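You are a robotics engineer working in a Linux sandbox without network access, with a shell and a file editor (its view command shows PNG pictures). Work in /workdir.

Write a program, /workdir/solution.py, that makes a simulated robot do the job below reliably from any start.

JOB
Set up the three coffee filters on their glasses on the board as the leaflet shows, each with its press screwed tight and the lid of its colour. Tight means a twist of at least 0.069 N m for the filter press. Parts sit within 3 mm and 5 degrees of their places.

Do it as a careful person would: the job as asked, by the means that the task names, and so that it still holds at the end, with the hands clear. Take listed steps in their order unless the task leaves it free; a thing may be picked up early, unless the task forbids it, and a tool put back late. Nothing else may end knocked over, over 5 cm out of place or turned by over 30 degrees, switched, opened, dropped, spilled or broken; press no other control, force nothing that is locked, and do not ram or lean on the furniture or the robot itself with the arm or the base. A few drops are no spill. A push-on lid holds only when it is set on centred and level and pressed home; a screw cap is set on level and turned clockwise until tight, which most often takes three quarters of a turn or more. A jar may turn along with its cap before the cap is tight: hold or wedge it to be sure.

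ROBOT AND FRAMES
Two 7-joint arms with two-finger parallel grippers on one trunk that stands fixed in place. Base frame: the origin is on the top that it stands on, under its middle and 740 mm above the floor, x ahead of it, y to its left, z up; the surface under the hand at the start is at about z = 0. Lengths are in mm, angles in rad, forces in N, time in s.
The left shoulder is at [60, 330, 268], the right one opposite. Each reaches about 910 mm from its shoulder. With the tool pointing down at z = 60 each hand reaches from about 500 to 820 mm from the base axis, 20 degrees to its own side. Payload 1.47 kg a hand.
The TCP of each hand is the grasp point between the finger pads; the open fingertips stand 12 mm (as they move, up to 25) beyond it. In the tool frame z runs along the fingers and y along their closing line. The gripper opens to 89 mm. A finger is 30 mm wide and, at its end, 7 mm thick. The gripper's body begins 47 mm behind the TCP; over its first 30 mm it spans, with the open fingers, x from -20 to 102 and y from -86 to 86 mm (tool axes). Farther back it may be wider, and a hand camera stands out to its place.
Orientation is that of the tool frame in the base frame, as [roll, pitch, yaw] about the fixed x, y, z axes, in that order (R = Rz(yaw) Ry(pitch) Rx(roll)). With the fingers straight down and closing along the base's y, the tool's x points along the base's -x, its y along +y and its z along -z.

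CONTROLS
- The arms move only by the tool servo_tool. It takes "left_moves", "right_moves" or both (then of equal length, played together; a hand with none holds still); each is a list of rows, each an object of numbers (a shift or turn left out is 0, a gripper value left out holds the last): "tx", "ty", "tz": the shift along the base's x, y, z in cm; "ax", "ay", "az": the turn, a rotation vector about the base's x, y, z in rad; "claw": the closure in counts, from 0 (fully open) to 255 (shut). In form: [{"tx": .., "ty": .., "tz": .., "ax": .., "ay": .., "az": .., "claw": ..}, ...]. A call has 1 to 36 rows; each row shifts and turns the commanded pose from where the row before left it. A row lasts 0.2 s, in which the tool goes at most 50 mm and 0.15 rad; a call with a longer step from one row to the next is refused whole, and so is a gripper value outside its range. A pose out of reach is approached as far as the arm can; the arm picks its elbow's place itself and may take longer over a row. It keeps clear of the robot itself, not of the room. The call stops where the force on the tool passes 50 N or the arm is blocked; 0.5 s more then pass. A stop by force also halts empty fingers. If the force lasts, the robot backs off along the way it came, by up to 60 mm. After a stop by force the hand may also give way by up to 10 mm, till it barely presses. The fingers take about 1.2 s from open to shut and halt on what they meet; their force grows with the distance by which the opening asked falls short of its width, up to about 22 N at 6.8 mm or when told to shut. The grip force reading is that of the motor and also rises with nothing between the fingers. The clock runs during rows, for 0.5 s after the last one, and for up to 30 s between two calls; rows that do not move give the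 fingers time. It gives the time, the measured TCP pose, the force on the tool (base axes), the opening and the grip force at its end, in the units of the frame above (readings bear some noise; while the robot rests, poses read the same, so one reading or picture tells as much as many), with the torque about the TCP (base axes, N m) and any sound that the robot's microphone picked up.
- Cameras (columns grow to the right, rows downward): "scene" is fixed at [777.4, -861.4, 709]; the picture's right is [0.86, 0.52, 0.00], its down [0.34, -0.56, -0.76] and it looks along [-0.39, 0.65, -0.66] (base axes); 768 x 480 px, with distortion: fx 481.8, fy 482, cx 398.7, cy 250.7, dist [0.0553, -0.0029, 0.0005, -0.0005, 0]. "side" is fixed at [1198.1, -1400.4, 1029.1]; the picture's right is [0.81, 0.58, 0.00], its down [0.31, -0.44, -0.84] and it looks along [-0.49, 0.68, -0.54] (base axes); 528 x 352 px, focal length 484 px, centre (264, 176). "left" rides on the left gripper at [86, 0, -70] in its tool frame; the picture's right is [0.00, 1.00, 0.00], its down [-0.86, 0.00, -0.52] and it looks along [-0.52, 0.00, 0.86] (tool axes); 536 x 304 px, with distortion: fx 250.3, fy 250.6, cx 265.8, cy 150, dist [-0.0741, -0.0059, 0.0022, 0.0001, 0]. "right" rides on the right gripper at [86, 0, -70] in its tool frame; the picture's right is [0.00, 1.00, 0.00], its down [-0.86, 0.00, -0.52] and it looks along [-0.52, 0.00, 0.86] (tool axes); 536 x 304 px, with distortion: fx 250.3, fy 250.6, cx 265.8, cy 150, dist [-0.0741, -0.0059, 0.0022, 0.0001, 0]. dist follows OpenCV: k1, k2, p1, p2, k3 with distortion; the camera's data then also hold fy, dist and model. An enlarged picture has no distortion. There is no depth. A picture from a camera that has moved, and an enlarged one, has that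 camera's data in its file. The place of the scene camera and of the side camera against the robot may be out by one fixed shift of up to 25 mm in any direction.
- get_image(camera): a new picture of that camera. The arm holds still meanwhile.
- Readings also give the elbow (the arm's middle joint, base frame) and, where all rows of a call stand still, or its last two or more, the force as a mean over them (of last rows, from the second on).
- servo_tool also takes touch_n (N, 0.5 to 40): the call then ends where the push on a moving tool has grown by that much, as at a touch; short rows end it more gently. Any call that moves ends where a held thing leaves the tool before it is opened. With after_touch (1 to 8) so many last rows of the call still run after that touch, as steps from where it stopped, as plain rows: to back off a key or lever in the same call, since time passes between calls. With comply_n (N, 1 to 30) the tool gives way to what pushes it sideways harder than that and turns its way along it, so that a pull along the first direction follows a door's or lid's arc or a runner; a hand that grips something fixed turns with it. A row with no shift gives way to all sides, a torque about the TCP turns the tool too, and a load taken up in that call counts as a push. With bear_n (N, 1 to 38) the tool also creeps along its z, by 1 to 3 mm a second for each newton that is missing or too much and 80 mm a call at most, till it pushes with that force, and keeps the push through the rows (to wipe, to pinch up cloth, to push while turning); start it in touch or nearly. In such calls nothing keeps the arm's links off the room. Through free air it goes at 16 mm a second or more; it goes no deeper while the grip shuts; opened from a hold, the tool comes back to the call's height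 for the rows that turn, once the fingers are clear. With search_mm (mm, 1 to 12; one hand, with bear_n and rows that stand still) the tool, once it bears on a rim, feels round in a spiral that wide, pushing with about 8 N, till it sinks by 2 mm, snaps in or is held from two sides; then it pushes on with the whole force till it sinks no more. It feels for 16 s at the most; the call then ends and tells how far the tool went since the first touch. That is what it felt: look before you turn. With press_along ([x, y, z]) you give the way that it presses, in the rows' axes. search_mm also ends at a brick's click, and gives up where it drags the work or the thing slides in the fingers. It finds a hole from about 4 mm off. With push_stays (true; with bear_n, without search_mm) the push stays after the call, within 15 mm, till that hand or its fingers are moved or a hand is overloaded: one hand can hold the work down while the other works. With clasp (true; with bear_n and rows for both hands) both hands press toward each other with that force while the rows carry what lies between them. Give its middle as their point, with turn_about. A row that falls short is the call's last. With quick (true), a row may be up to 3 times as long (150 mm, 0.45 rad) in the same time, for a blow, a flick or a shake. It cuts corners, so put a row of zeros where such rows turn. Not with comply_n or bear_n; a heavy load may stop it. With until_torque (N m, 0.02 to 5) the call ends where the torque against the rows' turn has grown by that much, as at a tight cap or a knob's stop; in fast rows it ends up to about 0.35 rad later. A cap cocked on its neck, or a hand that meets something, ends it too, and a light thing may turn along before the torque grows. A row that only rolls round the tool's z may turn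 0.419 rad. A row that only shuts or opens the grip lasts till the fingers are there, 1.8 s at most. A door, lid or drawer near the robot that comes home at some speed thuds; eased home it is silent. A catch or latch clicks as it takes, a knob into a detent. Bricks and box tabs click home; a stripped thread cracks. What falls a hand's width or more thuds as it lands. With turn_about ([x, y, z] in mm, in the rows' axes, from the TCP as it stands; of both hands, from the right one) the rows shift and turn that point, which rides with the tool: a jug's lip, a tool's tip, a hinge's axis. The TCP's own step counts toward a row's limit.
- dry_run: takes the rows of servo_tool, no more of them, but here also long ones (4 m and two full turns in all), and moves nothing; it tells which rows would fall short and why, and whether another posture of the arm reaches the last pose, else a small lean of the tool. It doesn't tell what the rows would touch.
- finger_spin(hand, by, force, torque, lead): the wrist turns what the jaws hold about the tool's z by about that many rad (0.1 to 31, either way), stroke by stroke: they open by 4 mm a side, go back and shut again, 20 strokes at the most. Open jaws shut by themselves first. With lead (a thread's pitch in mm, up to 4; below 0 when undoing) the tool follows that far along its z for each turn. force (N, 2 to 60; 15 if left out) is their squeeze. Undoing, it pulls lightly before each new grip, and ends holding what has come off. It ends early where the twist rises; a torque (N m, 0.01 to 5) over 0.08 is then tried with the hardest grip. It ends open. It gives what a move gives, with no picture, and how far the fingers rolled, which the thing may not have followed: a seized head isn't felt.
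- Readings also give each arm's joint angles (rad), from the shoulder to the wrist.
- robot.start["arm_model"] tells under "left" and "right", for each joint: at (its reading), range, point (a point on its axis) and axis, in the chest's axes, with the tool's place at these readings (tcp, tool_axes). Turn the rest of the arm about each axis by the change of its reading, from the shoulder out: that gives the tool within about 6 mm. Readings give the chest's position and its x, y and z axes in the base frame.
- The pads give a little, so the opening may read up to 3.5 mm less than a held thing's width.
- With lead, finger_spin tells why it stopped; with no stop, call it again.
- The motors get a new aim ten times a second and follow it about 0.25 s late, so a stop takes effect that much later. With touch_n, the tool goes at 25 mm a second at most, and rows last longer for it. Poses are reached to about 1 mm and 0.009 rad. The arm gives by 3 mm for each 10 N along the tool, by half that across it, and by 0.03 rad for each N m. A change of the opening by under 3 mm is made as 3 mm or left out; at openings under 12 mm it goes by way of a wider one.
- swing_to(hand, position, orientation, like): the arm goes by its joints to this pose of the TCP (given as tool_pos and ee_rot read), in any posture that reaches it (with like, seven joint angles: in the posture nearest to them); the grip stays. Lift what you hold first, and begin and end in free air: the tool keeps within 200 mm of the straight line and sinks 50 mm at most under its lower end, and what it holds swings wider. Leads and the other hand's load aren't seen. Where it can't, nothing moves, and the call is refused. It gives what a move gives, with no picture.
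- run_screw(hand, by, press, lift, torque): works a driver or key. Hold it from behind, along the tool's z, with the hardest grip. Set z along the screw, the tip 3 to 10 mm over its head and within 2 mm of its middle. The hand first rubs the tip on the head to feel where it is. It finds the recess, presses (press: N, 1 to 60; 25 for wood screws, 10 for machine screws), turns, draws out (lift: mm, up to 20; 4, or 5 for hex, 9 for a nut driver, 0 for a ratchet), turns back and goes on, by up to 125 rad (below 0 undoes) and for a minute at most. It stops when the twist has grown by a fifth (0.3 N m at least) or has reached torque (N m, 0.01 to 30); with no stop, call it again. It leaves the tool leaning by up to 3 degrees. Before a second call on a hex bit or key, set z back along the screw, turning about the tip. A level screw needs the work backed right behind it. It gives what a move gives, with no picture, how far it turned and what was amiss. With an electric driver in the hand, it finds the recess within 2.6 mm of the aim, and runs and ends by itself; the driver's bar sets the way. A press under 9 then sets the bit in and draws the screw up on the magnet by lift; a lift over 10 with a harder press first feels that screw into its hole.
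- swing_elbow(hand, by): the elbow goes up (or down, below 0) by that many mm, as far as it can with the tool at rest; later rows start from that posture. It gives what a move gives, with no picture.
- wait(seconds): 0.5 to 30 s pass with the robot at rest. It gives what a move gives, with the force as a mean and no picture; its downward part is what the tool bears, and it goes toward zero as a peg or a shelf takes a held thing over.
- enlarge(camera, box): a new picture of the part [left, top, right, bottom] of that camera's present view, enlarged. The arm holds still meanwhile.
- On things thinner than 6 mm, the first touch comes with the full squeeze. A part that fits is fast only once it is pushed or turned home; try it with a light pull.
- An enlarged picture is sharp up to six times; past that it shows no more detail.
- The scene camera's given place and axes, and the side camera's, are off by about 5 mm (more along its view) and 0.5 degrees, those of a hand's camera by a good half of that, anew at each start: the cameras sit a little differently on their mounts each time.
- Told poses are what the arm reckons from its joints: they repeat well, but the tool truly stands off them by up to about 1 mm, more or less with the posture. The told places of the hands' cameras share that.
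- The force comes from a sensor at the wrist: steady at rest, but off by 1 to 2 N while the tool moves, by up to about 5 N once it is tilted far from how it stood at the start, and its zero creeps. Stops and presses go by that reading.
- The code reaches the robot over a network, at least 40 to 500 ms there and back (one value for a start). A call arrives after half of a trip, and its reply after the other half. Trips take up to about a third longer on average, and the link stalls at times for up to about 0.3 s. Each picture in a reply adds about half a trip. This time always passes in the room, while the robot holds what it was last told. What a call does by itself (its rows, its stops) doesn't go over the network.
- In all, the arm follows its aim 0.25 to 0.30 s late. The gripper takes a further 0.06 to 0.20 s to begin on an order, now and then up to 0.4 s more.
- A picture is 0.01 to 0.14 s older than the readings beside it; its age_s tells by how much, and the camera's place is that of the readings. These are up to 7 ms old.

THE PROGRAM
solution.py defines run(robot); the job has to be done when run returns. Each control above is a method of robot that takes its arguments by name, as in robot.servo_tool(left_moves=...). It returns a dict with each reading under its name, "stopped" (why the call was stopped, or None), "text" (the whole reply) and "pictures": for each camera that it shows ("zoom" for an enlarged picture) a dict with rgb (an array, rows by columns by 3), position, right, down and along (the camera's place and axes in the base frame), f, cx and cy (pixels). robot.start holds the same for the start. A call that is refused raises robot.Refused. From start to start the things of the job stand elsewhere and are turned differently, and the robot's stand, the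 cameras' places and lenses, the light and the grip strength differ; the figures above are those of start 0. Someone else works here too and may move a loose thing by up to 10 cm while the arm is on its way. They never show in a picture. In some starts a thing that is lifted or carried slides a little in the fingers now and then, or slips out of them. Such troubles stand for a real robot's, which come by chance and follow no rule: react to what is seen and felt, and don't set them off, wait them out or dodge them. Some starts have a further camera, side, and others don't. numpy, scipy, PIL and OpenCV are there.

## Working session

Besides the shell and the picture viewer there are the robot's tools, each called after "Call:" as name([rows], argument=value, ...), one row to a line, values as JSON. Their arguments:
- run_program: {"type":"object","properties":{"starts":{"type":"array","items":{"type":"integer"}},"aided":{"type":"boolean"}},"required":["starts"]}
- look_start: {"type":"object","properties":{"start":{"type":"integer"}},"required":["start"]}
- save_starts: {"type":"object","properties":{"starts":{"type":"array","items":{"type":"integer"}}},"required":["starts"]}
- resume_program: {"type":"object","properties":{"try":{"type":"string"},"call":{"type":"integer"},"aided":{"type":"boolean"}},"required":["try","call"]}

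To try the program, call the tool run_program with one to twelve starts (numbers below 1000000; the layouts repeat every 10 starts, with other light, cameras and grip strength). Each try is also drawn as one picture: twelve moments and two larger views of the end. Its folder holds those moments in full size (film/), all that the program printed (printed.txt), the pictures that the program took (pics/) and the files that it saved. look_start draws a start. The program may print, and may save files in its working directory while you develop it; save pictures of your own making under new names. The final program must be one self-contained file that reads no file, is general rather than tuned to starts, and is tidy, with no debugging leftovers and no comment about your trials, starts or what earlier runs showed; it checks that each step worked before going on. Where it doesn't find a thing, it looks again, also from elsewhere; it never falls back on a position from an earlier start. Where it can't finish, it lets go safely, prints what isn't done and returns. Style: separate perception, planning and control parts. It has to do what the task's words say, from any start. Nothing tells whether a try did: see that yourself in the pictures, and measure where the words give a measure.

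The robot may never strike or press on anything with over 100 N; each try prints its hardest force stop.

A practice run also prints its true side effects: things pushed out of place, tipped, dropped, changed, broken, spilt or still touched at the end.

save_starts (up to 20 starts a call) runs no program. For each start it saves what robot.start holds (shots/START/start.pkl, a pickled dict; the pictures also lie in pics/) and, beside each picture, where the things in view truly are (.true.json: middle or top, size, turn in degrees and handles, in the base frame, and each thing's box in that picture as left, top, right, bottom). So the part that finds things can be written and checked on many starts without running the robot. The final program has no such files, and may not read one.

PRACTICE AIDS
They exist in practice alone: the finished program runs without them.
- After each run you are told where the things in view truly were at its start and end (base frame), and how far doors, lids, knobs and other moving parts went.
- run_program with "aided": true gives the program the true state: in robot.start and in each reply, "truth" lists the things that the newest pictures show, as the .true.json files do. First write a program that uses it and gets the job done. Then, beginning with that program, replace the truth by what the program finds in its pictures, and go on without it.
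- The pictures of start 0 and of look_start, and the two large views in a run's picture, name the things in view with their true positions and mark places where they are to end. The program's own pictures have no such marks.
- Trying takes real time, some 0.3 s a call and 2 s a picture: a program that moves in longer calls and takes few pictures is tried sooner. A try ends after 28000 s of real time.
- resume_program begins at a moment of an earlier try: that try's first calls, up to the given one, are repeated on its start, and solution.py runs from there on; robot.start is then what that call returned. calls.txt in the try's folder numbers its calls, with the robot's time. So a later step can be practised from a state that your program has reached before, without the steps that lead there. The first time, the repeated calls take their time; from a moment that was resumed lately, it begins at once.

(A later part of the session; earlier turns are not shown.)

```bash
cd /workdir && cat src/70_cell.py
```

```text
# ======================================================================================
# Control: both arms in the room
# ======================================================================================

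class Team:
    """Moves the hands among the known things and takes their pictures."""

    def __init__(self, robot):
        readings = dict(robot.start)
        self.hands = {side: Hand(robot, side, readings) for side in HANDS}
        self.busy = HANDS[0]
        filled = []
        for hand in self.hands.values():
            centres, radii = hand.arm.bulk(hand.posture[None])
            filled.append(centres[0, :, None] + radii[:, None, None] * heading(np.arange(12) * np.pi / 6))
        table = table_outline([View(picture) for picture in robot.start["pictures"].values()])
        self.world = World(table, np.reshape(filled, (-1, 3)))
        self.planner = Planner(self.world, {side: hand.arm for side, hand in self.hands.items()})

    def partner(self, hand):
        return self.hands[other(hand.side)]

    def postures(self):
        return {side: hand.posture for side, hand in self.hands.items()}

    def rests(self):
        return {side: self.planner.rest(side, hand.posture) for side, hand in self.hands.items()}

    def route(self, hand, posture, hold=None):
        space = self.planner.space(hand.side, self.partner(hand).posture, hand.gap, hold)
        return [] if travel(hand.posture, posture) < 0.03 else space.route(hand.posture, posture)

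    def go(self, hand, posture, hold=None):
        route = self.route(hand, posture, hold)
        if route is None:
            raise Trouble(f"the {hand.side} arm has no free way")
        hand.swing(route)

    def engage(self, side, rests):
        """Gives the table to this hand."""
        self.busy = side
        self.go(self.hands[other(side)], rests[other(side)])
        return self.hands[side]

    def picture(self, hand):
        """A wide view in which all but the table and its loose things is masked."""
        view = hand.picture()
        view.shade([hand.fingers(), upright_cylinder(hand.arm.shoulder, BASE_RADIUS, BASE_TOP), *MAST,
                    *self.planner.other_arm(hand.side, self.partner(hand).posture)])
        return view

    def close_up(self, hand, thing, behind=(), held=None, margin=1.35):
        """An enlarged view of a thing, in which what may hide it is masked."""
        view = hand.close_up(thing.middle + margin * (skin(thing) - thing.middle))
        near = [another for another in self.world.things() if another is not thing and another not in behind
                and apart(another, thing) < 160]
        bodies = [hand.fingers(), *MAST, *(body for another in near for body in solid(another))]
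        if held:
            heights = np.linspace(0, held.shape.height, 9)
            bodies.append(balls(held.at(heights), held.shape.radius_at(np.clip(heights, 1, heights[-1] - 1))))
        view.shade(bodies)
        return view


class Survey:
    """Finds the leaflet, the board and the parts with the hands' cameras."""
    TILTS = np.radians([10, 31, 52])

    def __init__(self, team):
        self.team, self.world = team, team.world
        self.views = []             # wide views that have not been charted yet
        self.calibrated = set()

    def face(self, hands, targets, distance, gain, tilts=TILTS):
        """Takes one of these hands to the reachable viewpoint that gain(cameras, axes, side) rates best."""
        options = []
        for hand in hands:
            q, cameras, axes = self.team.planner.viewpoints(
                hand.side, self.team.partner(hand).posture, np.atleast_2d(targets), distance, tilts)
            if len(q):
                merits = gain(cameras, axes, hand.side) - 0.08 * travel(hand.posture, q) - 0.1 * np.abs(q[:, 2])
                options += [(merit, hand, posture) for merit, posture in zip(merits, q)]
        for _, hand, posture in sorted(options, key=lambda option: -option[0])[:8]:
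            if (route := self.team.route(hand, posture)) is not None:
                hand.set_gap(FULL_GAP)
                hand.swing(route)
                return hand
        return None

    def look(self, *viewpoint):
        """A wide view from such a viewpoint, or None."""
        if hand := self.face(*viewpoint):
            self.views.append(self.team.picture(hand))
        return hand and self.views[-1]

    def close_ups(self, points, behind):
        """For each of these points, close views from two sides. behind holds for each the things not to mask."""
        centre, rays, sides, views = np.mean(points, 0), [], [], []

        def gain(cameras, _, side):
            ray = unit(cameras - centre)
            novelty = np.min([np.linalg.norm(ray - earlier, axis=1) for earlier in rays] + [np.full(len(ray), 0.8)], 0)
            return 3 * novelty - 2 * np.abs(ray[:, 2] - 0.85) + 0.4 * (side in sides)

        for distance in (240, 240, 330, 330):
            if len(views) < 2 and (hand := self.face(self.team.hands.values(), centre, distance + 20 * len(points),
                                                     gain, np.radians([-10, 5, 31, 55]))):
                views.append([self.team.close_up(hand, Thing.about(GLASS, "", point, UP), things, margin=2.0)
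                              for point, things in zip(points, behind)])
                rays.append(unit(views[-1][0].position - centre))
                sides.append(hand.side)
        return list(zip(*views))

    def explore(self, ground, need):
        """Looks at those points of the table that need it most, and lowers their need."""
        def shown(cameras, axes):
            local = (ground - cameras[:, None]) @ axes.transpose(0, 2, 1)
            x, y = local[..., 0] / local[..., 2], local[..., 1] / local[..., 2]
            near = np.linalg.norm(ground - cameras[:, None], axis=-1) < 1.5 * cameras[:, None, 2]
            return (np.abs(x) < 0.85) & (y > -0.52) & (y < 0.25) & near & (local[..., 2] > 0)

        def gain(cameras, axes, side):
            worth = shown(cameras, axes) * need
            merit, partner = worth.sum(1) / 3, self.team.hands[other(side)]
            for i in np.argsort(-merit)[:40]:
                seen = np.nonzero(worth[i])[0]
                merit[i] = need[seen] @ self.team.planner.in_sight(side, partner.posture, cameras[i], ground[seen])
            return merit / np.sort(need)[-250:].sum() * 3

        targets, left = [], need.copy()
        for _ in range(8):
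            targets.append(ground[np.argmax(left)])
            left *= np.linalg.norm(ground - targets[-1], axis=1) > 130
        view = self.look(self.team.hands.values(), np.array(targets), 300 + max(self.world.unknown_below, 120), gain)
        need *= np.where(shown(view.position[None], view.axes[None])[0] & view.sees(ground), 0.3, 0.9) if view else (
            np.where(left > 0, 1, 0.3))
        return view

    def locate(self, pattern, facing, accept):
        """A pattern's pose, from a view of its own. facing(pose) gives the point to aim at and its normal."""
        ground = self.world.table_points(20)
        need, tried, guesses = np.ones(len(ground)), [], []
        for attempt in range(9):
            scene = View(self.team.hands[self.team.busy].call("get_image", camera="scene")["pictures"]["scene"])
            finds = [pattern.find(views, self.world.table) for views in ([scene], self.views[-8:]) if views]
            scores = [score * 0.8 ** sum(np.linalg.norm(pose - old) < 50 for old in guesses) for pose, score in finds]
            if max(scores) < 0.6 * pattern.good_score or attempt % 3 == 2:
                self.explore(ground, need)
                continue
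            guesses.append(finds[np.argmax(scores)][0])
            point, normal = facing(guesses[-1])

            def gain(cameras, axes, _):
                return -axes[:, 2] @ normal - sum(np.linalg.norm(cameras - place, axis=1) < 120 for place in tried)

            view = self.look(self.team.hands.values(), point, 400, gain, np.radians([-30, -10, 10, 31, 52]))
            if view:
                tried.append(view.position)
                pose, score = pattern.find([view], self.world.table)
                if score > pattern.good_score and (result := accept(view, pose)):
                    return result
        raise Trouble("the leaflet or the board was not found")

    def find_leaflet(self):
        """Returns the colours that the leaflet shows, from its left to its right."""
        def facing(pose):
            leaflet = Leaflet(pose * FLAT, pose[2])
            return leaflet.at(40, 110), leaflet.normal

        def accept(view, pose):
            leaflet = Leaflet(pose * FLAT, pose[2])
            colours = read_colours(view, leaflet)
            return colours and (leaflet, colours)

        self.world.leaflet, colours = self.locate(LEAFLET_PATTERN, facing, accept)
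        self.world.unknown_below = GLASS.height + 10
        for view in self.views:
            view.shade(self.world.tall_bodies())
        return colours

    def find_row(self, tops):
        """These three things, one of each station, where they now are on the board."""
        def accept(view, pose):
            along = RING_SPACING * heading(pose[2]) * np.sign(np.cos(pose[2] - self.world.leaflet.yaw))
            found = [measure(view, replace(top, foot=pose * FLAT + i * along + top.foot * UP), 12)
                     for i, top in zip((-1, 0, 1), tops)]
            return all(found) and found

        return self.locate(BOARD_PATTERN, lambda pose: (pose * FLAT + RING.seat * UP, UP), accept)

    def find_board(self):
        colours = self.find_leaflet()
        rings = self.find_row([Thing(RING, "gold", RING.seat * UP)] * 3)
        self.world.stations = [Station([ring], colour) for ring, colour in zip(rings, colours)]

    def follow_board(self):
        """Looks whether the board has been moved; if so, all that stands on it has gone along."""
        tops, shifts = [station.socket for station in self.world.stations], np.zeros((3, 3))
        self.world.unknown_below = max(GLASS.height, *(thing.top[2] for thing in self.world.things())) + 10
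        with suppress(Trouble):
            shifts = np.array([found.foot - top.foot for top, found in zip(tops, self.find_row(tops))])
        self.world.unknown_below = GLASS.height + 10
        moved = np.median(np.linalg.norm(shifts, axis=1)) > 4
        for station, shift in zip(self.world.stations, moved * shifts):
            station.stack = [replace(thing, foot=thing.foot + shift) for thing in station.stack]
        return moved

    def calibrate(self, side):
        """Mends one camera's place from views of the rings that differ as much as they can."""
        hand, views = self.team.engage(side, self.team.rests()), []
        rings = self.world.rings()

        def gain(cameras, axes, _):
            novelty = [np.linalg.norm(turn_between(view.axes, axes), axis=1) for view in views]
            return np.min(novelty + [np.full(len(axes), 1.4)], 0)

        for distance in (300, 210, 210, 300, 210, 260, 260, 350, 350):
            views += filter(None, [self.look([hand], rings[1].top, distance, gain, np.radians([0, 31, 55]))])
            if len(views) >= 5 and (found := calibrate(views, rings)):
                for station, ring in zip(self.world.stations, found):
                    station.stack[0] = ring
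                return self.calibrated.add(side)
        raise Trouble(f"the {side} camera could not be calibrated on the board")

    def mask(self, view):
        stacks = [body for station in self.world.stations for thing in station.stack for body in solid(thing)]
        view.shade(self.world.tall_bodies() + self.world.board() + stacks)
        return view

    def find_parts(self, fallen):
        """Looks over the table till every part that is not yet in place has been seen well.

        If parts may have fallen, each that turns up in a new place is examined.
        """
        world = self.world
        perched = world.perched()
        known = [(part, part) for part in world.loose if part not in perched]
        lying = {kind for station in world.stations for kind in station.wanted() if fallen and kind[1] == "pale"}
        ground, chart = world.table_points(20), Chart(world.table, world.level, world.rings(), lying)
        need = 0.02 + np.exp(-np.sum((ground - world.stations[1].ring.foot) ** 2, 1) / 450 ** 2)
        world.unknown_below = GLASS.height + 10
        for _ in range(18):
            while self.views:
                chart.add(self.mask(self.views.pop()))
            need = np.minimum(need, 0.3 ** chart.looks_at(ground))
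            world.loose, unexamined = list(perched), []
            for sign, score, looks in chart.parts():
                results = [part for spot, part in known if explains(spot, sign)]
                if score < 0.5 or looks < 1.4:
                    if looks < 2.5 and sign.kind in world.missing():
                        need[np.argmin(np.linalg.norm(ground - sign.foot, axis=1))] += 30 * score ** 2
                elif fallen and not results:
                    unexamined.append(sign)
                elif (part := results[-1] if fallen else sign) and part.kind in world.missing():
                    world.loose += [part] * (not any(coincide(part, listed) for listed in world.loose))
            missing = world.missing()
            if not missing:
                break
            if sign := next((sign for sign in unexamined if any(sign.colour == colour for _, colour in missing)), None):
                known.append((sign, self.examine(sign.middle, [kind for kind in KINDS if kind[1] == sign.colour])))
            else:
                self.explore(ground, need)
        world.unknown_below = 0

    def examine(self, near, kinds):
        """The part of one of these kinds, not yet known, that rests near this point; or None."""
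        known = [thing for thing in self.world.things() if np.linalg.norm((thing.middle - near) * FLAT) < 90]
        for views in self.close_ups([near], [()]):
            return identify(views, kinds, near, known, self.world.level(near))
        return None

    def station_views(self):
        stations = self.world.stations
        views = self.close_ups([station.socket.top for station in stations],
                               [station.stack + self.world.perched() for station in stations])
        if not views:
            raise Trouble("the board cannot be seen")
        return views

    def review_stations(self):
        """Makes sure of what stands on each ring, and notes the parts that have landed there."""
        stations, perched, views = self.world.stations, self.world.perched(), self.station_views()
        matches = [slide_fit(its_views, station.socket, 3)[1] for station, its_views in zip(stations, views)]
        if min(matches) < GOOD_MATCH and self.follow_board():
            views = self.station_views()
        self.world.loose = [part for part in self.world.loose if part not in perched]
        for station, its_views in zip(stations, views):
            while not self.finds_part_on(station, its_views) and (doubted := self.doubted(station, its_views)):
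                station.take_off(doubted)

    def finds_part_on(self, station, views):
        """Looks for a missing part on top of this station, and notes it as seated or as loose."""
        kinds, known = list(self.world.missing()), [slide_fit(views, thing, 3)[0] for thing in station.stack]
        for kind in station.wanted()[:1]:
            if kind in kinds and sits(views, seated := Thing(*kind, station.seat(kind[0])), known):
                station.stack.append(seated)
                return True
        if stray := kinds and identify(views, kinds, station.socket.top + 14 * UP, known):
            self.world.loose.append(stray)
        return bool(stray)

    @staticmethod
    def doubted(station, views):
        """The top part of this station, unless it is seen to sit well. A tight press counts as one with its cup."""
        top = station.socket if station.tight else station.stack[-1]
        known = [slide_fit(views, thing, 3)[0] for thing in station.stack if thing is not top]
        return None if top is station.ring or sits(views, top, known) else top

    def unchanged(self, hand):
        """Whether a fresh view from this hand shows the loose things where they are believed to be."""
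        chart = Chart(self.world.table, self.world.level, self.world.rings())
        chart.add(self.mask(self.team.picture(hand)))
        signs, standing = chart.parts(0.2), [part for part in self.world.loose if part.standing and part.level < 5]
        for sign, score, _ in signs:
            if score > 0.6 and all(apart(sign, part) > (16 if part in standing else 45) for part in self.world.loose):
                return False
        return all(chart.looks_at(part.foot) < 0.9 or any(overlap(sign, part) for sign, _, _ in signs)
                   for part in standing)
```

```bash
cd /workdir && awk '$2>1100 && $2<1500' runs/047_start46/out.txt | grep -E "PRINT|follow|SITS|IDENT|BOARD|board|PATT" | cut -c1-180 | head -50; cat dev/x_board.py; cat dev/hook.py; cat dev/brief.sh
```

```text
710 1153.2 PRINT shifted ('lid', 2) [-6.5 29.3  0. ]
715 1158.1 PRINT Setback: the gold cup is not where it was
737 1192.0 >> follow_board cpu 162
741 1196.6 PRINT followed [array([380.3, 344.7,  20. ]), array([295. , 297.7,  20. ]), array([220.6, 250.8,  20. ])]
751 1206.0 IDENT ['gold lid'] [378.7 343.7 192. ] None -> None
751 1206.0 SITS red lid True [-2.4 -1.9  0.9] lean 0.6 m 0.64 ev 24 err [ 2.7  1.7 -0.5] tilt 0
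751 1206.0 SITS gold lid False [-1.1  2.  -1.8] lean 21.9 m 0.34 ev -40 err [-81.2 -47.6  -0.5] tilt 0
751 1206.0 IDENT ['gold lid'] [294.8 294.4 157. ] None -> None
751 1206.0 SITS gold cup True [-3.   1.3  1.1] lean 0.4 m 0.66 ev 79 err [ 3.8 -1.6  0. ] tilt 0
751 1206.0 IDENT ['gold lid'] [219.5 250.6 157. ] None -> None
751 1206.0 SITS blue cup False [-10.   -1.5   1.2] lean 0.4 m 0.71 ev 53 err [10.5  1.6  0. ] tilt 0
751 1206.0 SITS blue cup False [-9.8 -1.6  1.1] lean 0.4 m 0.72 ev 52 err [10.2  1.7  0. ] tilt 0
751 1206.0 IDENT ['gold lid', 'blue cup', 'pale press'] [219.2 250.7 109. ] None -> blue cup lean 0 brg -135 at [209.4 249.1 117.2] m 0.72 ev 53 err [0.4 0.1 1.2] tilt 0
769 1261.4 IDENT ['gold cup', 'gold lid'] [414.  582.   20.5] 0 -> gold lid lean 0 brg 0 at [411.  579.1  20.5] m 0.73 ev 41 err [ 0.   0.1 -0.5] tilt 0
788 1299.7 IDENT ['pale glass', 'pale press'] [414.  178.   37.5] 0 -> None
798 1322.9 IDENT ['pale glass', 'pale press'] [510. 274.  23.] 0 -> None
858 1432.5 IDENT ['blue cup'] [590. 400.  27.] 0 -> blue cup lean 0 brg 0 at [588.6 399.7  27. ] m 0.74 ev 75 err [-0.4 -0.3  0. ] tilt 0
890 1480.1 PRINT Setback: a press is missing


# ---- practice harness: the believed board is shifted before some placings, as if the real one had been moved ----
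_put = Job.put
PUTS = Counter()
def put(self, station):
    key = self.load.part.shape.name, sum(not s.holds(self.load.part.shape) for s in self.world.stations)
    PUTS[key] += 1
    if key in WHEN and PUTS[key] == 1:
        d = WHEN[key] * heading(self.world.leaflet.yaw + 1.0 + 2.0 * len(PUTS))
        log('PRINT shifted', key, d)
        for s in self.world.stations: s.stack = [replace(t, foot=t.foot + d) for t in s.stack]
    return _put(self, station)
Job.put = put
wrap_method(Survey, 'follow_board', lambda s, r: log('PRINT followed', [st.ring.foot for st in s.world.stations]))
WHEN = {('glass', 3): 70, ('cup', 3): 45, ('press', 2): 60, ('lid', 2): 30}


# ---- development logging ----
import builtins, pickle, time, traceback, sys
np.set_printoptions(precision=1, suppress=True, linewidth=220)
OUT = open('out.txt', 'w'); LOG = []; STATE = {'t': 0, 'truth': [], 'n': 0}; FITS = []; T0 = time.process_time()
def log(*a): builtins.print('%3d %5.1f' % (STATE['n'], STATE['t']), *a, file=OUT, flush=True)
def print(*a): log('PRINT', *a); builtins.print('t=%.0f' % STATE['t'], *a)
_call = Hand.call
def call(self, control, **k):
    STATE['n'] += 1
    try: r = _call(self, control, **k)
    except Trouble as e: log('REFUSED', e, k, self.posture.round(2).tolist()); raise
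    STATE['t'] = r.get('time_s', STATE['t'])
    if 'truth' in r and control in ('get_image', 'enlarge'): STATE['truth'] = r['truth']
    LOG.append((self.side, control, k, {a: b for a, b in r.items() if a != 'pictures'}))
    if control in ('servo_tool', 'swing_to'):
        extra = [l for l in r['text'].split('\n') if not l.startswith(('left', 'right', 'chest', 'time_s', 'stopped'))]
        log('  ', self.side[0], control[:5], {a: b for a, b in k.items() if a.endswith(('_n', 'torque'))} or '', self.position, 'F', self.reading('ft_force'), 'Tz %.2f' % self.reading('wrist_torque')[2], 'gap', self.gap, (r['stopped'] or '')[:110], extra or '')
    return r
Hand.call = call
def true_of(thing):
    c = [t for t in STATE['truth'] if t['name'].endswith(thing.shape.name)]
    if not c: return ''
    t = min(c, key=lambda t: np.linalg.norm(np.array(t['centre']) - thing.middle))
    return 'err %s tilt %s' % (thing.middle - t['centre'], t['tilt'])
_fit = fit
def fit(views, thing, shifts, tilts=(), pivot=None, grain=1.0):
    f, m = _fit(views, thing, shifts, tilts, pivot, grain); view = views[0]
    if len(views) > 1 or STATE.get('quiet'): return f, m
    if thing.shape is not RING or view.lens[0] == 0: log('fit', 'HELD' if tilts else '', thing, 'moved', f.foot - thing.foot, 'tilt %.1f' % np.degrees(np.arccos(min(1, f.axis[2]))), 'match %.2f' % m, true_of(f))
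    FITS.append(dict(n=STATE['n'], view={a: b for a, b in vars(view).items() if a not in ('rgb', 'light', 'paint', 'edge_fields')} | {'mount_error': view.mount_error.copy()}, shape=thing.shape.name, foot=thing.foot, axis=thing.axis, found=(f.foot, f.axis), match=m, shifts=shifts, tilts=tilts, pivot=pivot, truth=STATE['truth']))
    return f, m
_cal = calibrate
def calibrate(views, rings):
    r = _cal(views, rings); e = views[0].mount_error
    log('calib', e[:3], np.degrees(e[3:]).round(2).tolist(), r and [x.foot[:2] for x in r], [t['centre'] for t in STATE['truth'] if 'board' in t['name']]); return r
calibrate_ = calibrate
def wrap_method(cls, name, after=None):
    f = getattr(cls, name)
    def g(self, *a, **k):
        log('>>', name, *[x for x in a if isinstance(x, (str, Thing))], 'cpu %.0f' % (time.process_time() - T0))
        r = f(self, *a, **k)
        if after: after(self, r, *a)
        return r
    setattr(cls, name, g)
wrap_method(Survey, 'find_leaflet', lambda s, r: log(r, s.world.leaflet))
wrap_method(Survey, 'find_board'); wrap_method(Survey, 'calibrate'); wrap_method(Survey, 'explore')
wrap_method(Survey, 'find_parts', lambda s, r, *a: log('parts', [(str(t), t.foot[:2].round().tolist()) for t in s.world.loose]))
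wrap_method(Job, 'transfer'); wrap_method(Job, 'put'); wrap_method(Job, 'screw'); wrap_method(Job, 'let_go')
_see = see_hold
def see_hold(view, hold, doubt):
    STATE['quiet'] = True; r = _see(view, hold, doubt); STATE['quiet'] = False
    if r:
        p, a = tool_pose_of(view); th = r.thing(p, a); d = r.foot - hold.foot
        log('SLID' if np.abs(d[::2]).max() > 0.05 and sys._getframe(1).f_code.co_name != 'take' else 'held', hold.shape.name, d, '%.1f' % np.degrees(r.tilt - hold.tilt), 'm %.2f' % _fit([view], th, [(a[:, 1], 0)])[1], true_of(th))
    return r
wrap_method(Job, 'take', lambda s, r, pick, rests: log('took', pick.part, pick.side, 'tilt %.0f merit %.0f' % (np.degrees(pick.hold.tilt), pick.merit)))
wrap_method(Job, 'relocate'); wrap_method(Job, 'set_down'); wrap_method(Survey, 'review_stations')
IDENT = []; _ident = identify; _sits = sits
def bare(v): return {a: b for a, b in vars(v).items() if a not in ('light', 'paint', 'edge_fields')} | {'mount_error': v.mount_error.copy()}
def pack(t): return (t.shape.name, t.colour, t.foot, t.axis)
def identify(views, kinds, near, known, level=None):
    STATE['quiet'] = True; r = _ident(views, kinds, near, known, level); m = r and _fit(views, r, [(UP, 0)])[1]; STATE['quiet'] = False
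    log('IDENT', [c + ' ' + s.name for s, c in kinds], near, level, '->', r and '%s lean %.0f brg %.0f at %s m %.2f ev %.0f %s' % (r, np.degrees(r.lean), np.degrees(r.bearing), r.middle, m, evidence(views, r, known), true_of(r)))
    IDENT.append((STATE['n'], [bare(v) for v in views], [(s.name, c) for s, c in kinds], near, level, STATE['truth'], [pack(t) for t in known])); pickle.dump(IDENT, open('ident.pkl', 'wb')); return r
def sits(views, thing, known):
    STATE['quiet'] = True; r = _sits(views, thing, known); f, m = free_fit(views, thing, (1.5, 1.0)); STATE['quiet'] = False
    log('SITS', thing, bool(r), f.middle - thing.middle, 'lean %.1f m %.2f ev %.0f' % (np.degrees(f.lean), m, evidence(views, f, known)), true_of(thing)); return r
_parts = Chart.parts
def parts(self, least=0.3):
    r = _parts(self, least); log('chart', ' | '.join('%s %d,%d %.2f/%.1f' % (t, *t.foot[:2], s, l) for t, s, l in r if s > 0.4)); return r
Chart.parts = parts
_run = run
def run(robot):
    try: _run(robot)
    except BaseException: log(traceback.format_exc()); raise
    finally:
        log('end cpu %.0f' % (time.process_time() - T0)); pickle.dump((LOG, FITS), open('log.pkl', 'wb'))
#!/bin/bash
for d in "$@"; do echo "== $d"; grep -E "took|IDENT|SLID|SITS.*False|PRINT|REFUSED|Trace|Error|end cpu" $d/out.txt | cut -c1-200 | awk '/took/{printf "%s%s:%s/%s/%s ", $(NF-5), ($(NF-6)=="took"?"":"-" $(NF-6)), substr($(NF-4),1,1), $(NF-2), $NF; next} {print ""; print}' | grep -v '^$' | grep -v "IDENT.*None -> None"; done
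```

```bash
cd /workdir && cat src/10_head.py src/20_shapes.py src/37_fit.py
```

```text
"""Sets up three coffee filters on their glasses on the serving board.

The file has four parts: the shapes of the things, perception (pictures to places),
planning (places to postures and routes) and control (postures to robot calls).
The job at the end ties them together. Lengths are in mm, angles in rad.
"""
import heapq
from collections import Counter
from contextlib import suppress
from dataclasses import dataclass, field, replace
from functools import cached_property, lru_cache, partial

import cv2
import numpy as np
from scipy import ndimage
from scipy.optimize import least_squares, linear_sum_assignment
from scipy.spatial.distance import cdist
from scipy.spatial.transform import Rotation

HANDS = ("left", "right")
UP = np.array([0.0, 0.0, 1.0])
FLAT = np.array([1.0, 1.0, 0.0])


def turn(rotvec):
    return Rotation.from_rotvec(rotvec).as_matrix()


def turn_between(start, end):
    """The rotation vector, in base axes, that takes one orientation to another."""
    return Rotation.from_matrix(end @ np.swapaxes(start, -1, -2)).as_rotvec()


def unit(v):
    v = np.asarray(v, float)
    return v / np.linalg.norm(v, axis=-1, keepdims=True)


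def heading(yaw):
    return np.stack([np.cos(yaw), np.sin(yaw), np.zeros_like(yaw, dtype=float)], -1)


def wrap(angle):
    return (angle + np.pi) % (2 * np.pi) - np.pi


def frame_along(axis):
    """Axes, as columns, whose third one is this one: the least turn that tips the vertical there."""
    return turn(np.arccos(np.clip(axis[2], -1, 1)) * heading(np.arctan2(axis[1], axis[0]) + np.pi / 2))


def leaning(lean, yaw):
    """The direction that leans so far from the vertical, toward yaw."""
    return np.sin(lean) * heading(yaw) + np.cos(lean) * UP


def tool_axes(yaw, tilt):
    """Fingers down, camera toward yaw; tilt leans the fingertips toward the camera's side."""
    yaw, tilt = np.broadcast_arrays(np.asarray(yaw, float), np.asarray(tilt, float))
    ahead, c, s = heading(yaw), np.cos(tilt)[..., None], np.sin(tilt)[..., None]
    return np.stack([c * ahead + s * UP, np.cross(ahead, UP), s * ahead - c * UP], -1)


# ======================================================================================
# The things of the job
# ======================================================================================

@dataclass(frozen=True)
class Shape:
    """A round thing. Pairs are (radius, height over its foot)."""
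    name: str
    outline: tuple              # its outer side, from the foot up
    rims: tuple                 # the circles that show as edges
    hull: tuple                 # upright cylinders that cover it
    seat: float = 0.0           # the height of its foot once it is in place
    width: float = 0.0          # between the pads
    lowest_grip: float = 0.0    # how far down the pads may reach
    grip_depth: float = 0.0     # from the fingertips back to where its axis crosses the pads
    waists: tuple = ()          # heights at which the pads can take it when it has fallen
    leans: tuple = ()           # the leans of its axis at which it comes to rest after a fall
    safe_lean: float = 0.0      # let go at this lean, it still rocks back onto its foot
    bore: tuple = (0, 0)        # the hollow that is open at its top

    @property
    def height(self):
        return self.outline[-1][1]

    @property
    def radius(self):
        return max(r for r, _ in self.outline)

    def radius_at(self, z):
        radii, heights = np.array(self.outline, float).T
        return np.interp(z, heights + 1e-3 * np.arange(len(radii)), radii, 0, 0)

    def middle_height(self, axis):
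        """How far its middle is above its lowest point."""
        return max(r * np.hypot(*axis[:2]) + (self.height / 2 - z) * axis[2] for r, z in self.outline)

    def resting_axes(self, count):
        """The ways it can rest on a level top, with so many headings for lying."""
        yaws = np.arange(count) * 2 * np.pi / count
        return [UP] + [leaning(lean, yaw) for lean in self.leans for yaw in (yaws if lean < np.pi else [0.0])]


RING = Shape("ring", ((29, 0), (29, 8)), ((29, 0), (29, 8), (25, 8)), ((29, 8),), 20)
GLASS = Shape("glass", ((22, 0), (27, 75)), ((22, 0), (19.5, 10), (27, 75), (24.5, 75)), ((27, 75),),
              20, 53, 43, 14, (45,), (1.5, np.pi), 0.25)
CUP = Shape("cup", ((20.5, 0), (22, 1.5), (22, 6), (30, 6), (30, 9), (24.2, 9), (24.2, 54)),
            ((30, 6), (30, 9), (24.2, 9), (24.2, 54), (21.5, 54)), ((30, 9), (24.5, 54)),
            89, 48, 24, 14, (35, 7.5), (1.69, np.pi), 0.42, (21.5, 8))
PRESS = Shape("press", ((20, 0), (20, 3), (5.2, 3), (5.2, 17), (4, 17), (4, 35), (9.5, 35), (9.5, 46)),
              ((20, 0), (20, 3), (9.5, 35), (9.5, 46)), ((20, 3), (9.5, 46)),
              114, 19, 35, 5, (40, 1.5), (1.8, np.pi), 0.45)
LID = Shape("lid", ((18, 0), (20.2, 2), (20.2, 6), (26, 6), (26, 8), (23.3, 9), (22.9, 15), (21.2, 20),
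                    (17.3, 25), (8, 28.5), (8, 41)),
            ((26, 6), (26, 8), (23.3, 9), (8, 28.5), (8, 40)), ((26, 28), (8, 41)),
            137, 16, 31, 5, (7, 35), (2.14,), 0.55)
STEPS = (GLASS, CUP, PRESS, LID)
COLOURS = ("red", "gold", "blue")

BOARD_HALF = np.array([150.0, 50.0])
RING_SPACING = 95.0
LEAFLET_WIDTH, LEAFLET_SLANT, LEAFLET_LEAN, LEAFLET_DEPTH = 420.0, 297.0, 0.483, 193.0


@dataclass(eq=False)
class Thing:
    shape: Shape
    colour: str
    foot: np.ndarray
    axis: np.ndarray = field(default_factory=lambda: UP)

    @classmethod
    def about(cls, shape, colour, middle, axis):
        return cls(shape, colour, middle - shape.height / 2 * axis, axis)

    def at(self, height):
        return self.foot + np.multiply.outer(height, self.axis)

    @property
    def lean(self):
        return np.arccos(np.clip(self.axis[2], -1, 1))

    @property
    def bearing(self):
        """The way it leans."""
        return np.arctan2(self.axis[1], self.axis[0])

    @property
    def standing(self):
        return self.lean < 0.1

    @property
    def level(self):
        """The height of its lowest point."""
        return self.middle[2] - self.shape.middle_height(self.axis)

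    @property
    def kind(self):
        return self.shape, self.colour

    @property
    def middle(self):
        return self.at(self.shape.height / 2)

    @property
    def top(self):
        return self.at(self.shape.height)

    def __str__(self):
        return f"{self.colour} {self.shape.name}" if self.colour in COLOURS else self.shape.name


@dataclass
class Leaflet:
    """foot is the middle of its lower edge, yaw the way that its lines run."""
    foot: np.ndarray
    yaw: float

    @property
    def back(self):
        return heading(self.yaw + np.pi / 2)

    @property
    def normal(self):
        return np.sin(LEAFLET_LEAN) * UP - np.cos(LEAFLET_LEAN) * self.back

    def at(self, right, up):
        slant = np.sin(LEAFLET_LEAN) * self.back + np.cos(LEAFLET_LEAN) * UP
        return self.foot + np.multiply.outer(right, heading(self.yaw)) + np.multiply.outer(up, slant)


# ======================================================================================
# Perception: measuring a thing by its edges
# ======================================================================================

def hides(thing, eye, points):
    """Which of these points lie behind a thing, as seen from this eye. An upright glass is seen through."""
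    shape, frame = thing.shape, frame_along(thing.axis)
    if shape is GLASS and thing.lean < 0.8:
        return np.zeros(len(points), bool)
    way = ((points - thing.foot) @ frame)[:, None] + np.arange(1.5, 90)[:, None] * (unit(eye - points) @ frame)[:, None]
    radius, z = np.hypot(way[..., 0], way[..., 1]), way[..., 2]
    return np.any((radius < shape.radius_at(z) - 0.4) & ((radius >= shape.bore[0]) | (z < shape.bore[1])), 1)


def edges(view, thing, others=()):
    """Points on those rims and sides of a thing that neither it nor the others hide, with their directions."""
    shape, frame = thing.shape, frame_along(thing.axis)
    eye = (view.position - thing.foot) @ frame
    points, directions = [], []
    for radius, z in shape.rims:
        angles = np.linspace(0, 2 * np.pi, int(2.5 * radius), endpoint=False)
        points.append(radius * heading(angles) + z * UP)
        directions.append(heading(angles + np.pi / 2))
    for (low_radius, low), (high_radius, high) in zip(shape.outline, shape.outline[1:]):
        if high - low < 3:
            continue
        z, slope = np.arange(low + 1, high, 2.5), (high_radius - low_radius) / (high - low)
        radius = low_radius + slope * (z - low)
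        cosine = (radius + slope * (eye[2] - z)) / (np.hypot(*eye[:2]) + 1e-6)
        z, radius, cosine = (x[np.abs(cosine) < 1] for x in (z, radius, cosine))
        for sign in (-1, 1):
            outward = heading(np.arctan2(eye[1], eye[0]) + sign * np.arccos(cosine))
            points.append(radius[:, None] * outward + z[:, None] * UP)
            directions.append(slope * outward + UP)
    points, directions = thing.foot + np.vstack(points) @ frame.T, np.vstack(directions) @ frame.T
    hidden = np.any([hides(body, view.position, points) for body in {thing, *others}], 0)
    return np.stack([points, directions])[:, ~hidden]


def traces(view, points, directions):
    """The pixels of these edges, and what the edge field should hold there."""
    pixels = view.project(points)
    x, y = unit(view.project(points + 0.1 * directions) - pixels).T
    return pixels, np.column_stack([x * x - y * y, 2 * x * y])


def support(view, pixels, expected, blur):
    """How clearly the picture shows each of these edges (-1 to 1); blur is in pixels."""
    return np.sum(np.nan_to_num(sample(view.edge_field(round(max(0.8, blur), 1)), pixels)) * expected, -1)


def edge_score(view, thing, moves, pivot, blur):
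    """A function that rates amounts of small moves of a thing by how well its edges then lie on the picture's."""
    points, directions = edges(view, thing)
    seen = view.sees(points)
    if seen.sum() < min(0.3 * len(seen), 30):
        return None
    points, blur = points[seen], blur * view.pixels_per_mm(thing.middle)
    pixels, expected = traces(view, points, directions[seen])
    motion = np.array([view.project(points + move[:3] + np.cross(move[3:], points - pivot)) - pixels for move in moves])
    return lambda amounts: support(view, pixels + np.tensordot(amounts, motion, 1), expected, blur).mean(-1)


def evidence(views, part, known):
    """How many more edge points of a picture are accounted for with this part than by the known things alone.

    Edges that it should show but that are missing count against it, as do those that it should hide.
    """
    def worth(view, lines):
        if not lines.size:
            return 0.0
        (pixels, expected), scale = traces(view, *lines), view.pixels_per_mm(part.middle)
        crowding = np.exp(-cdist(pixels, pixels, "sqeuclidean") / (2 * scale ** 2)).sum(1)
        return np.sum((support(view, pixels, expected, 0.5 * scale) - 0.3) / crowding)

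    gains = []
    for view in views:
        own = edges(view, part, known)
        rest = np.hstack([own[:, :0], *(edges(view, thing, known) for thing in known)])
        rest = rest[:, view.shows(view.project(rest[0]))] if known else rest
        both = np.hstack([own[:, view.sees(own[0])], rest[:, ~hides(part, view.position, rest[0])]])
        gains.append(worth(view, both) - worth(view, rest))
    return np.mean(gains)


def fit(views, thing, shifts, tilts=(), pivot=None, grain=1.0):
    """Moves a thing till its edges lie on the pictures': the moved thing and the match (0 to 1).

    shifts holds (direction, range in mm) and tilts (axis through the pivot, range in rad);
    the search goes in steps of about grain mm.
    """
    pivot = thing.middle if pivot is None else pivot
    moves = grain * np.array([[*d, 0, 0, 0] for d, _ in shifts] + [[0, 0, 0, *(0.025 * a)] for a, _ in tilts])
    ranges = np.array([r for _, r in shifts] + [r / 0.025 for _, r in tilts]) / grain + 1e-6
    match = 0.0
    for blur, coarse in ((0.7, True), (0.35, False), (0.35, False)):
        scores = [score for view in views if (score := edge_score(view, thing, moves, pivot, blur * grain))]
        if not scores:
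            return thing, 0.0

        def mean_score(amounts):
            return np.mean([score(amounts) for score in scores], 0)

        start = np.zeros(len(moves))
        if coarse:
            trials = lattice(*(np.arange(-int(r), int(r) + 1) for r in ranges))
            start = trials[np.argmax(mean_score(trials))]
        amounts, match = climb(mean_score, start, 0.5, 1 if coarse else 4)
        shift, rotation = amounts @ moves[:, :3], turn(amounts @ moves[:, 3:])
        thing = replace(thing, foot=pivot + shift + rotation @ (thing.foot - pivot), axis=rotation @ thing.axis)
    return thing, match


GOOD_MATCH, LEAST_EVIDENCE, AMPLE_EVIDENCE = 0.25, 9, 18


def slide_fit(views, thing, reach):
    """A fit in which the thing only slides and turns on what it rests on."""
    turning = [(UP, 0.15)] if np.hypot(*thing.axis[:2]) > 0.1 else []
    return fit(views, thing, [((1, 0, 0), reach), ((0, 1, 0), reach)], turning)


def free_fit(views, thing, grains=(1.0,)):
    """A fit in which the thing may also rise and tip."""
    match = 0.0
    for grain in grains:
        tipping = [(axis, 0.075 * grain) for axis in frame_along(thing.axis).T[:2]]
        thing, match = fit(views, thing, [(axis, 2 * grain) for axis in np.eye(3)], tipping, grain=grain)
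    return thing, match


def measure(view, thing, reach):
    """A thing found again within so many mm at its known height, or None."""
    found, match = slide_fit([view], thing, reach)
    return found if match > GOOD_MATCH else None


def sits(views, thing, known):
    """Whether a thing stands upright just where it should among the known ones."""
    upright, _ = fit(views, thing, [(axis, 3) for axis in np.eye(3)])
    leant, _ = free_fit(views, thing, (1.5, 1.0))
    weight = evidence(views, upright, known)
    return (weight > 0 and np.all(np.abs(upright.foot - thing.foot) < 3.5)
            and (leant.lean < 0.06 or evidence(views, leant, known) < weight + LEAST_EVIDENCE))


def identify(views, kinds, near, known, level=None):
    """A part of one of these kinds, other than the known things, whose middle is near this point; or None.

    Given the level of a top, the ways to rest on that are tried before all other poses.
    """
    def seen_likeness(shape, colour, middles, axis):
        scores, shares = np.stack([likeness(view, shape, colour, middles, axis) for view in views], 1)
        return (scores * shares).sum(0) / (shares.sum(0) + 0.25)

    def best_fit(poses, fitting):
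        guesses = []
        for shape, colour, axis, middles in poses:
            scores = seen_likeness(shape, colour, middles, axis) * (middles[:, 2] > shape.middle_height(axis) - 4)
            guesses.append((scores.max(), Thing.about(shape, colour, middles[scores.argmax()], axis)))
        fits = [fitting(guess)[0] for score, guess in sorted(guesses, key=lambda g: -g[0])[:20] if score > 0.3]
        fits = [found for found in fits if found.level > -5 and not any(coincide(found, thing) for thing in known)]
        return max(((found, evidence(views, found, known)) for found in fits), key=lambda f: f[1], default=(None, 0.0))

    part, weight = None, 0.0
    if level is not None:
        about = near * FLAT + lattice(*[np.arange(-20, 21, 4)] * 2, (level,))
        resting = [(shape, colour, axis, about + shape.middle_height(axis) * UP)
                   for shape, colour in kinds for axis in shape.resting_axes(24)]
        part, weight = best_fit(resting, lambda guess: slide_fit(views, guess, 4))
    if weight < AMPLE_EVIDENCE:
        about = near + lattice(*[np.arange(-24, 25, 6)] * 3)
        axes = [leaning(np.arccos(1 - i / 45), 2.4 * i) for i in range(91)]
        leant, its_weight = best_fit([(shape, colour, axis, about) for shape, colour in kinds for axis in axes],
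                                     lambda guess: free_fit(views, guess, (2.5, 1.0)))
        if its_weight > max(weight, 0) + LEAST_EVIDENCE:
            return leant
    return part if weight > LEAST_EVIDENCE / 2 else None


def coincide(one, another):
    return one.shape is another.shape and np.linalg.norm(one.middle - another.middle) < 0.6 * one.shape.radius + 8


def calibrate(views, rings):
    """Sets the mount error that these views share so that all agree on the row of rings; returns the rings.

    The priors are the stated errors of a hand's camera. Returns None if too few rings are seen.
    """
    def feet(x, y, yaw):
        return np.array([x, y, RING.seat]) + RING_SPACING * np.outer((-1, 0, 1), heading(yaw))

    def misses(unknowns):
        error[:] = unknowns[:6] * prior
        tops = feet(*unknowns[6:]) + RING.height * UP
        off = [(view.project(tops[i]) - pixel) / view.pixels_per_mm(tops[i]) for view, i, pixel in sightings]
        return np.concatenate([*off, 0.25 * unknowns[:6]])

    error, prior = views[0].mount_error, np.array([3.0, 3.0, 5.0, 0.005, 0.005, 0.005])
    for reach in (12, 3):
        sightings = [(view, i, view.project(found.top)) for view in views for i, ring in enumerate(rings)
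                     if (found := measure(view, ring, reach))]
        if len(sightings) < 8 or len({i for _, i, _ in sightings}) < len(rings):
            return None
        start = [*error / prior, *rings[1].foot[:2], np.arctan2(*(rings[2].foot - rings[0].foot)[1::-1])]
        solution = least_squares(misses, start, loss="soft_l1", f_scale=0.7).x
        error[:] = solution[:6] * prior
        rings = [replace(ring, foot=foot) for ring, foot in zip(rings, feet(*solution[6:]))]
    return rings
```

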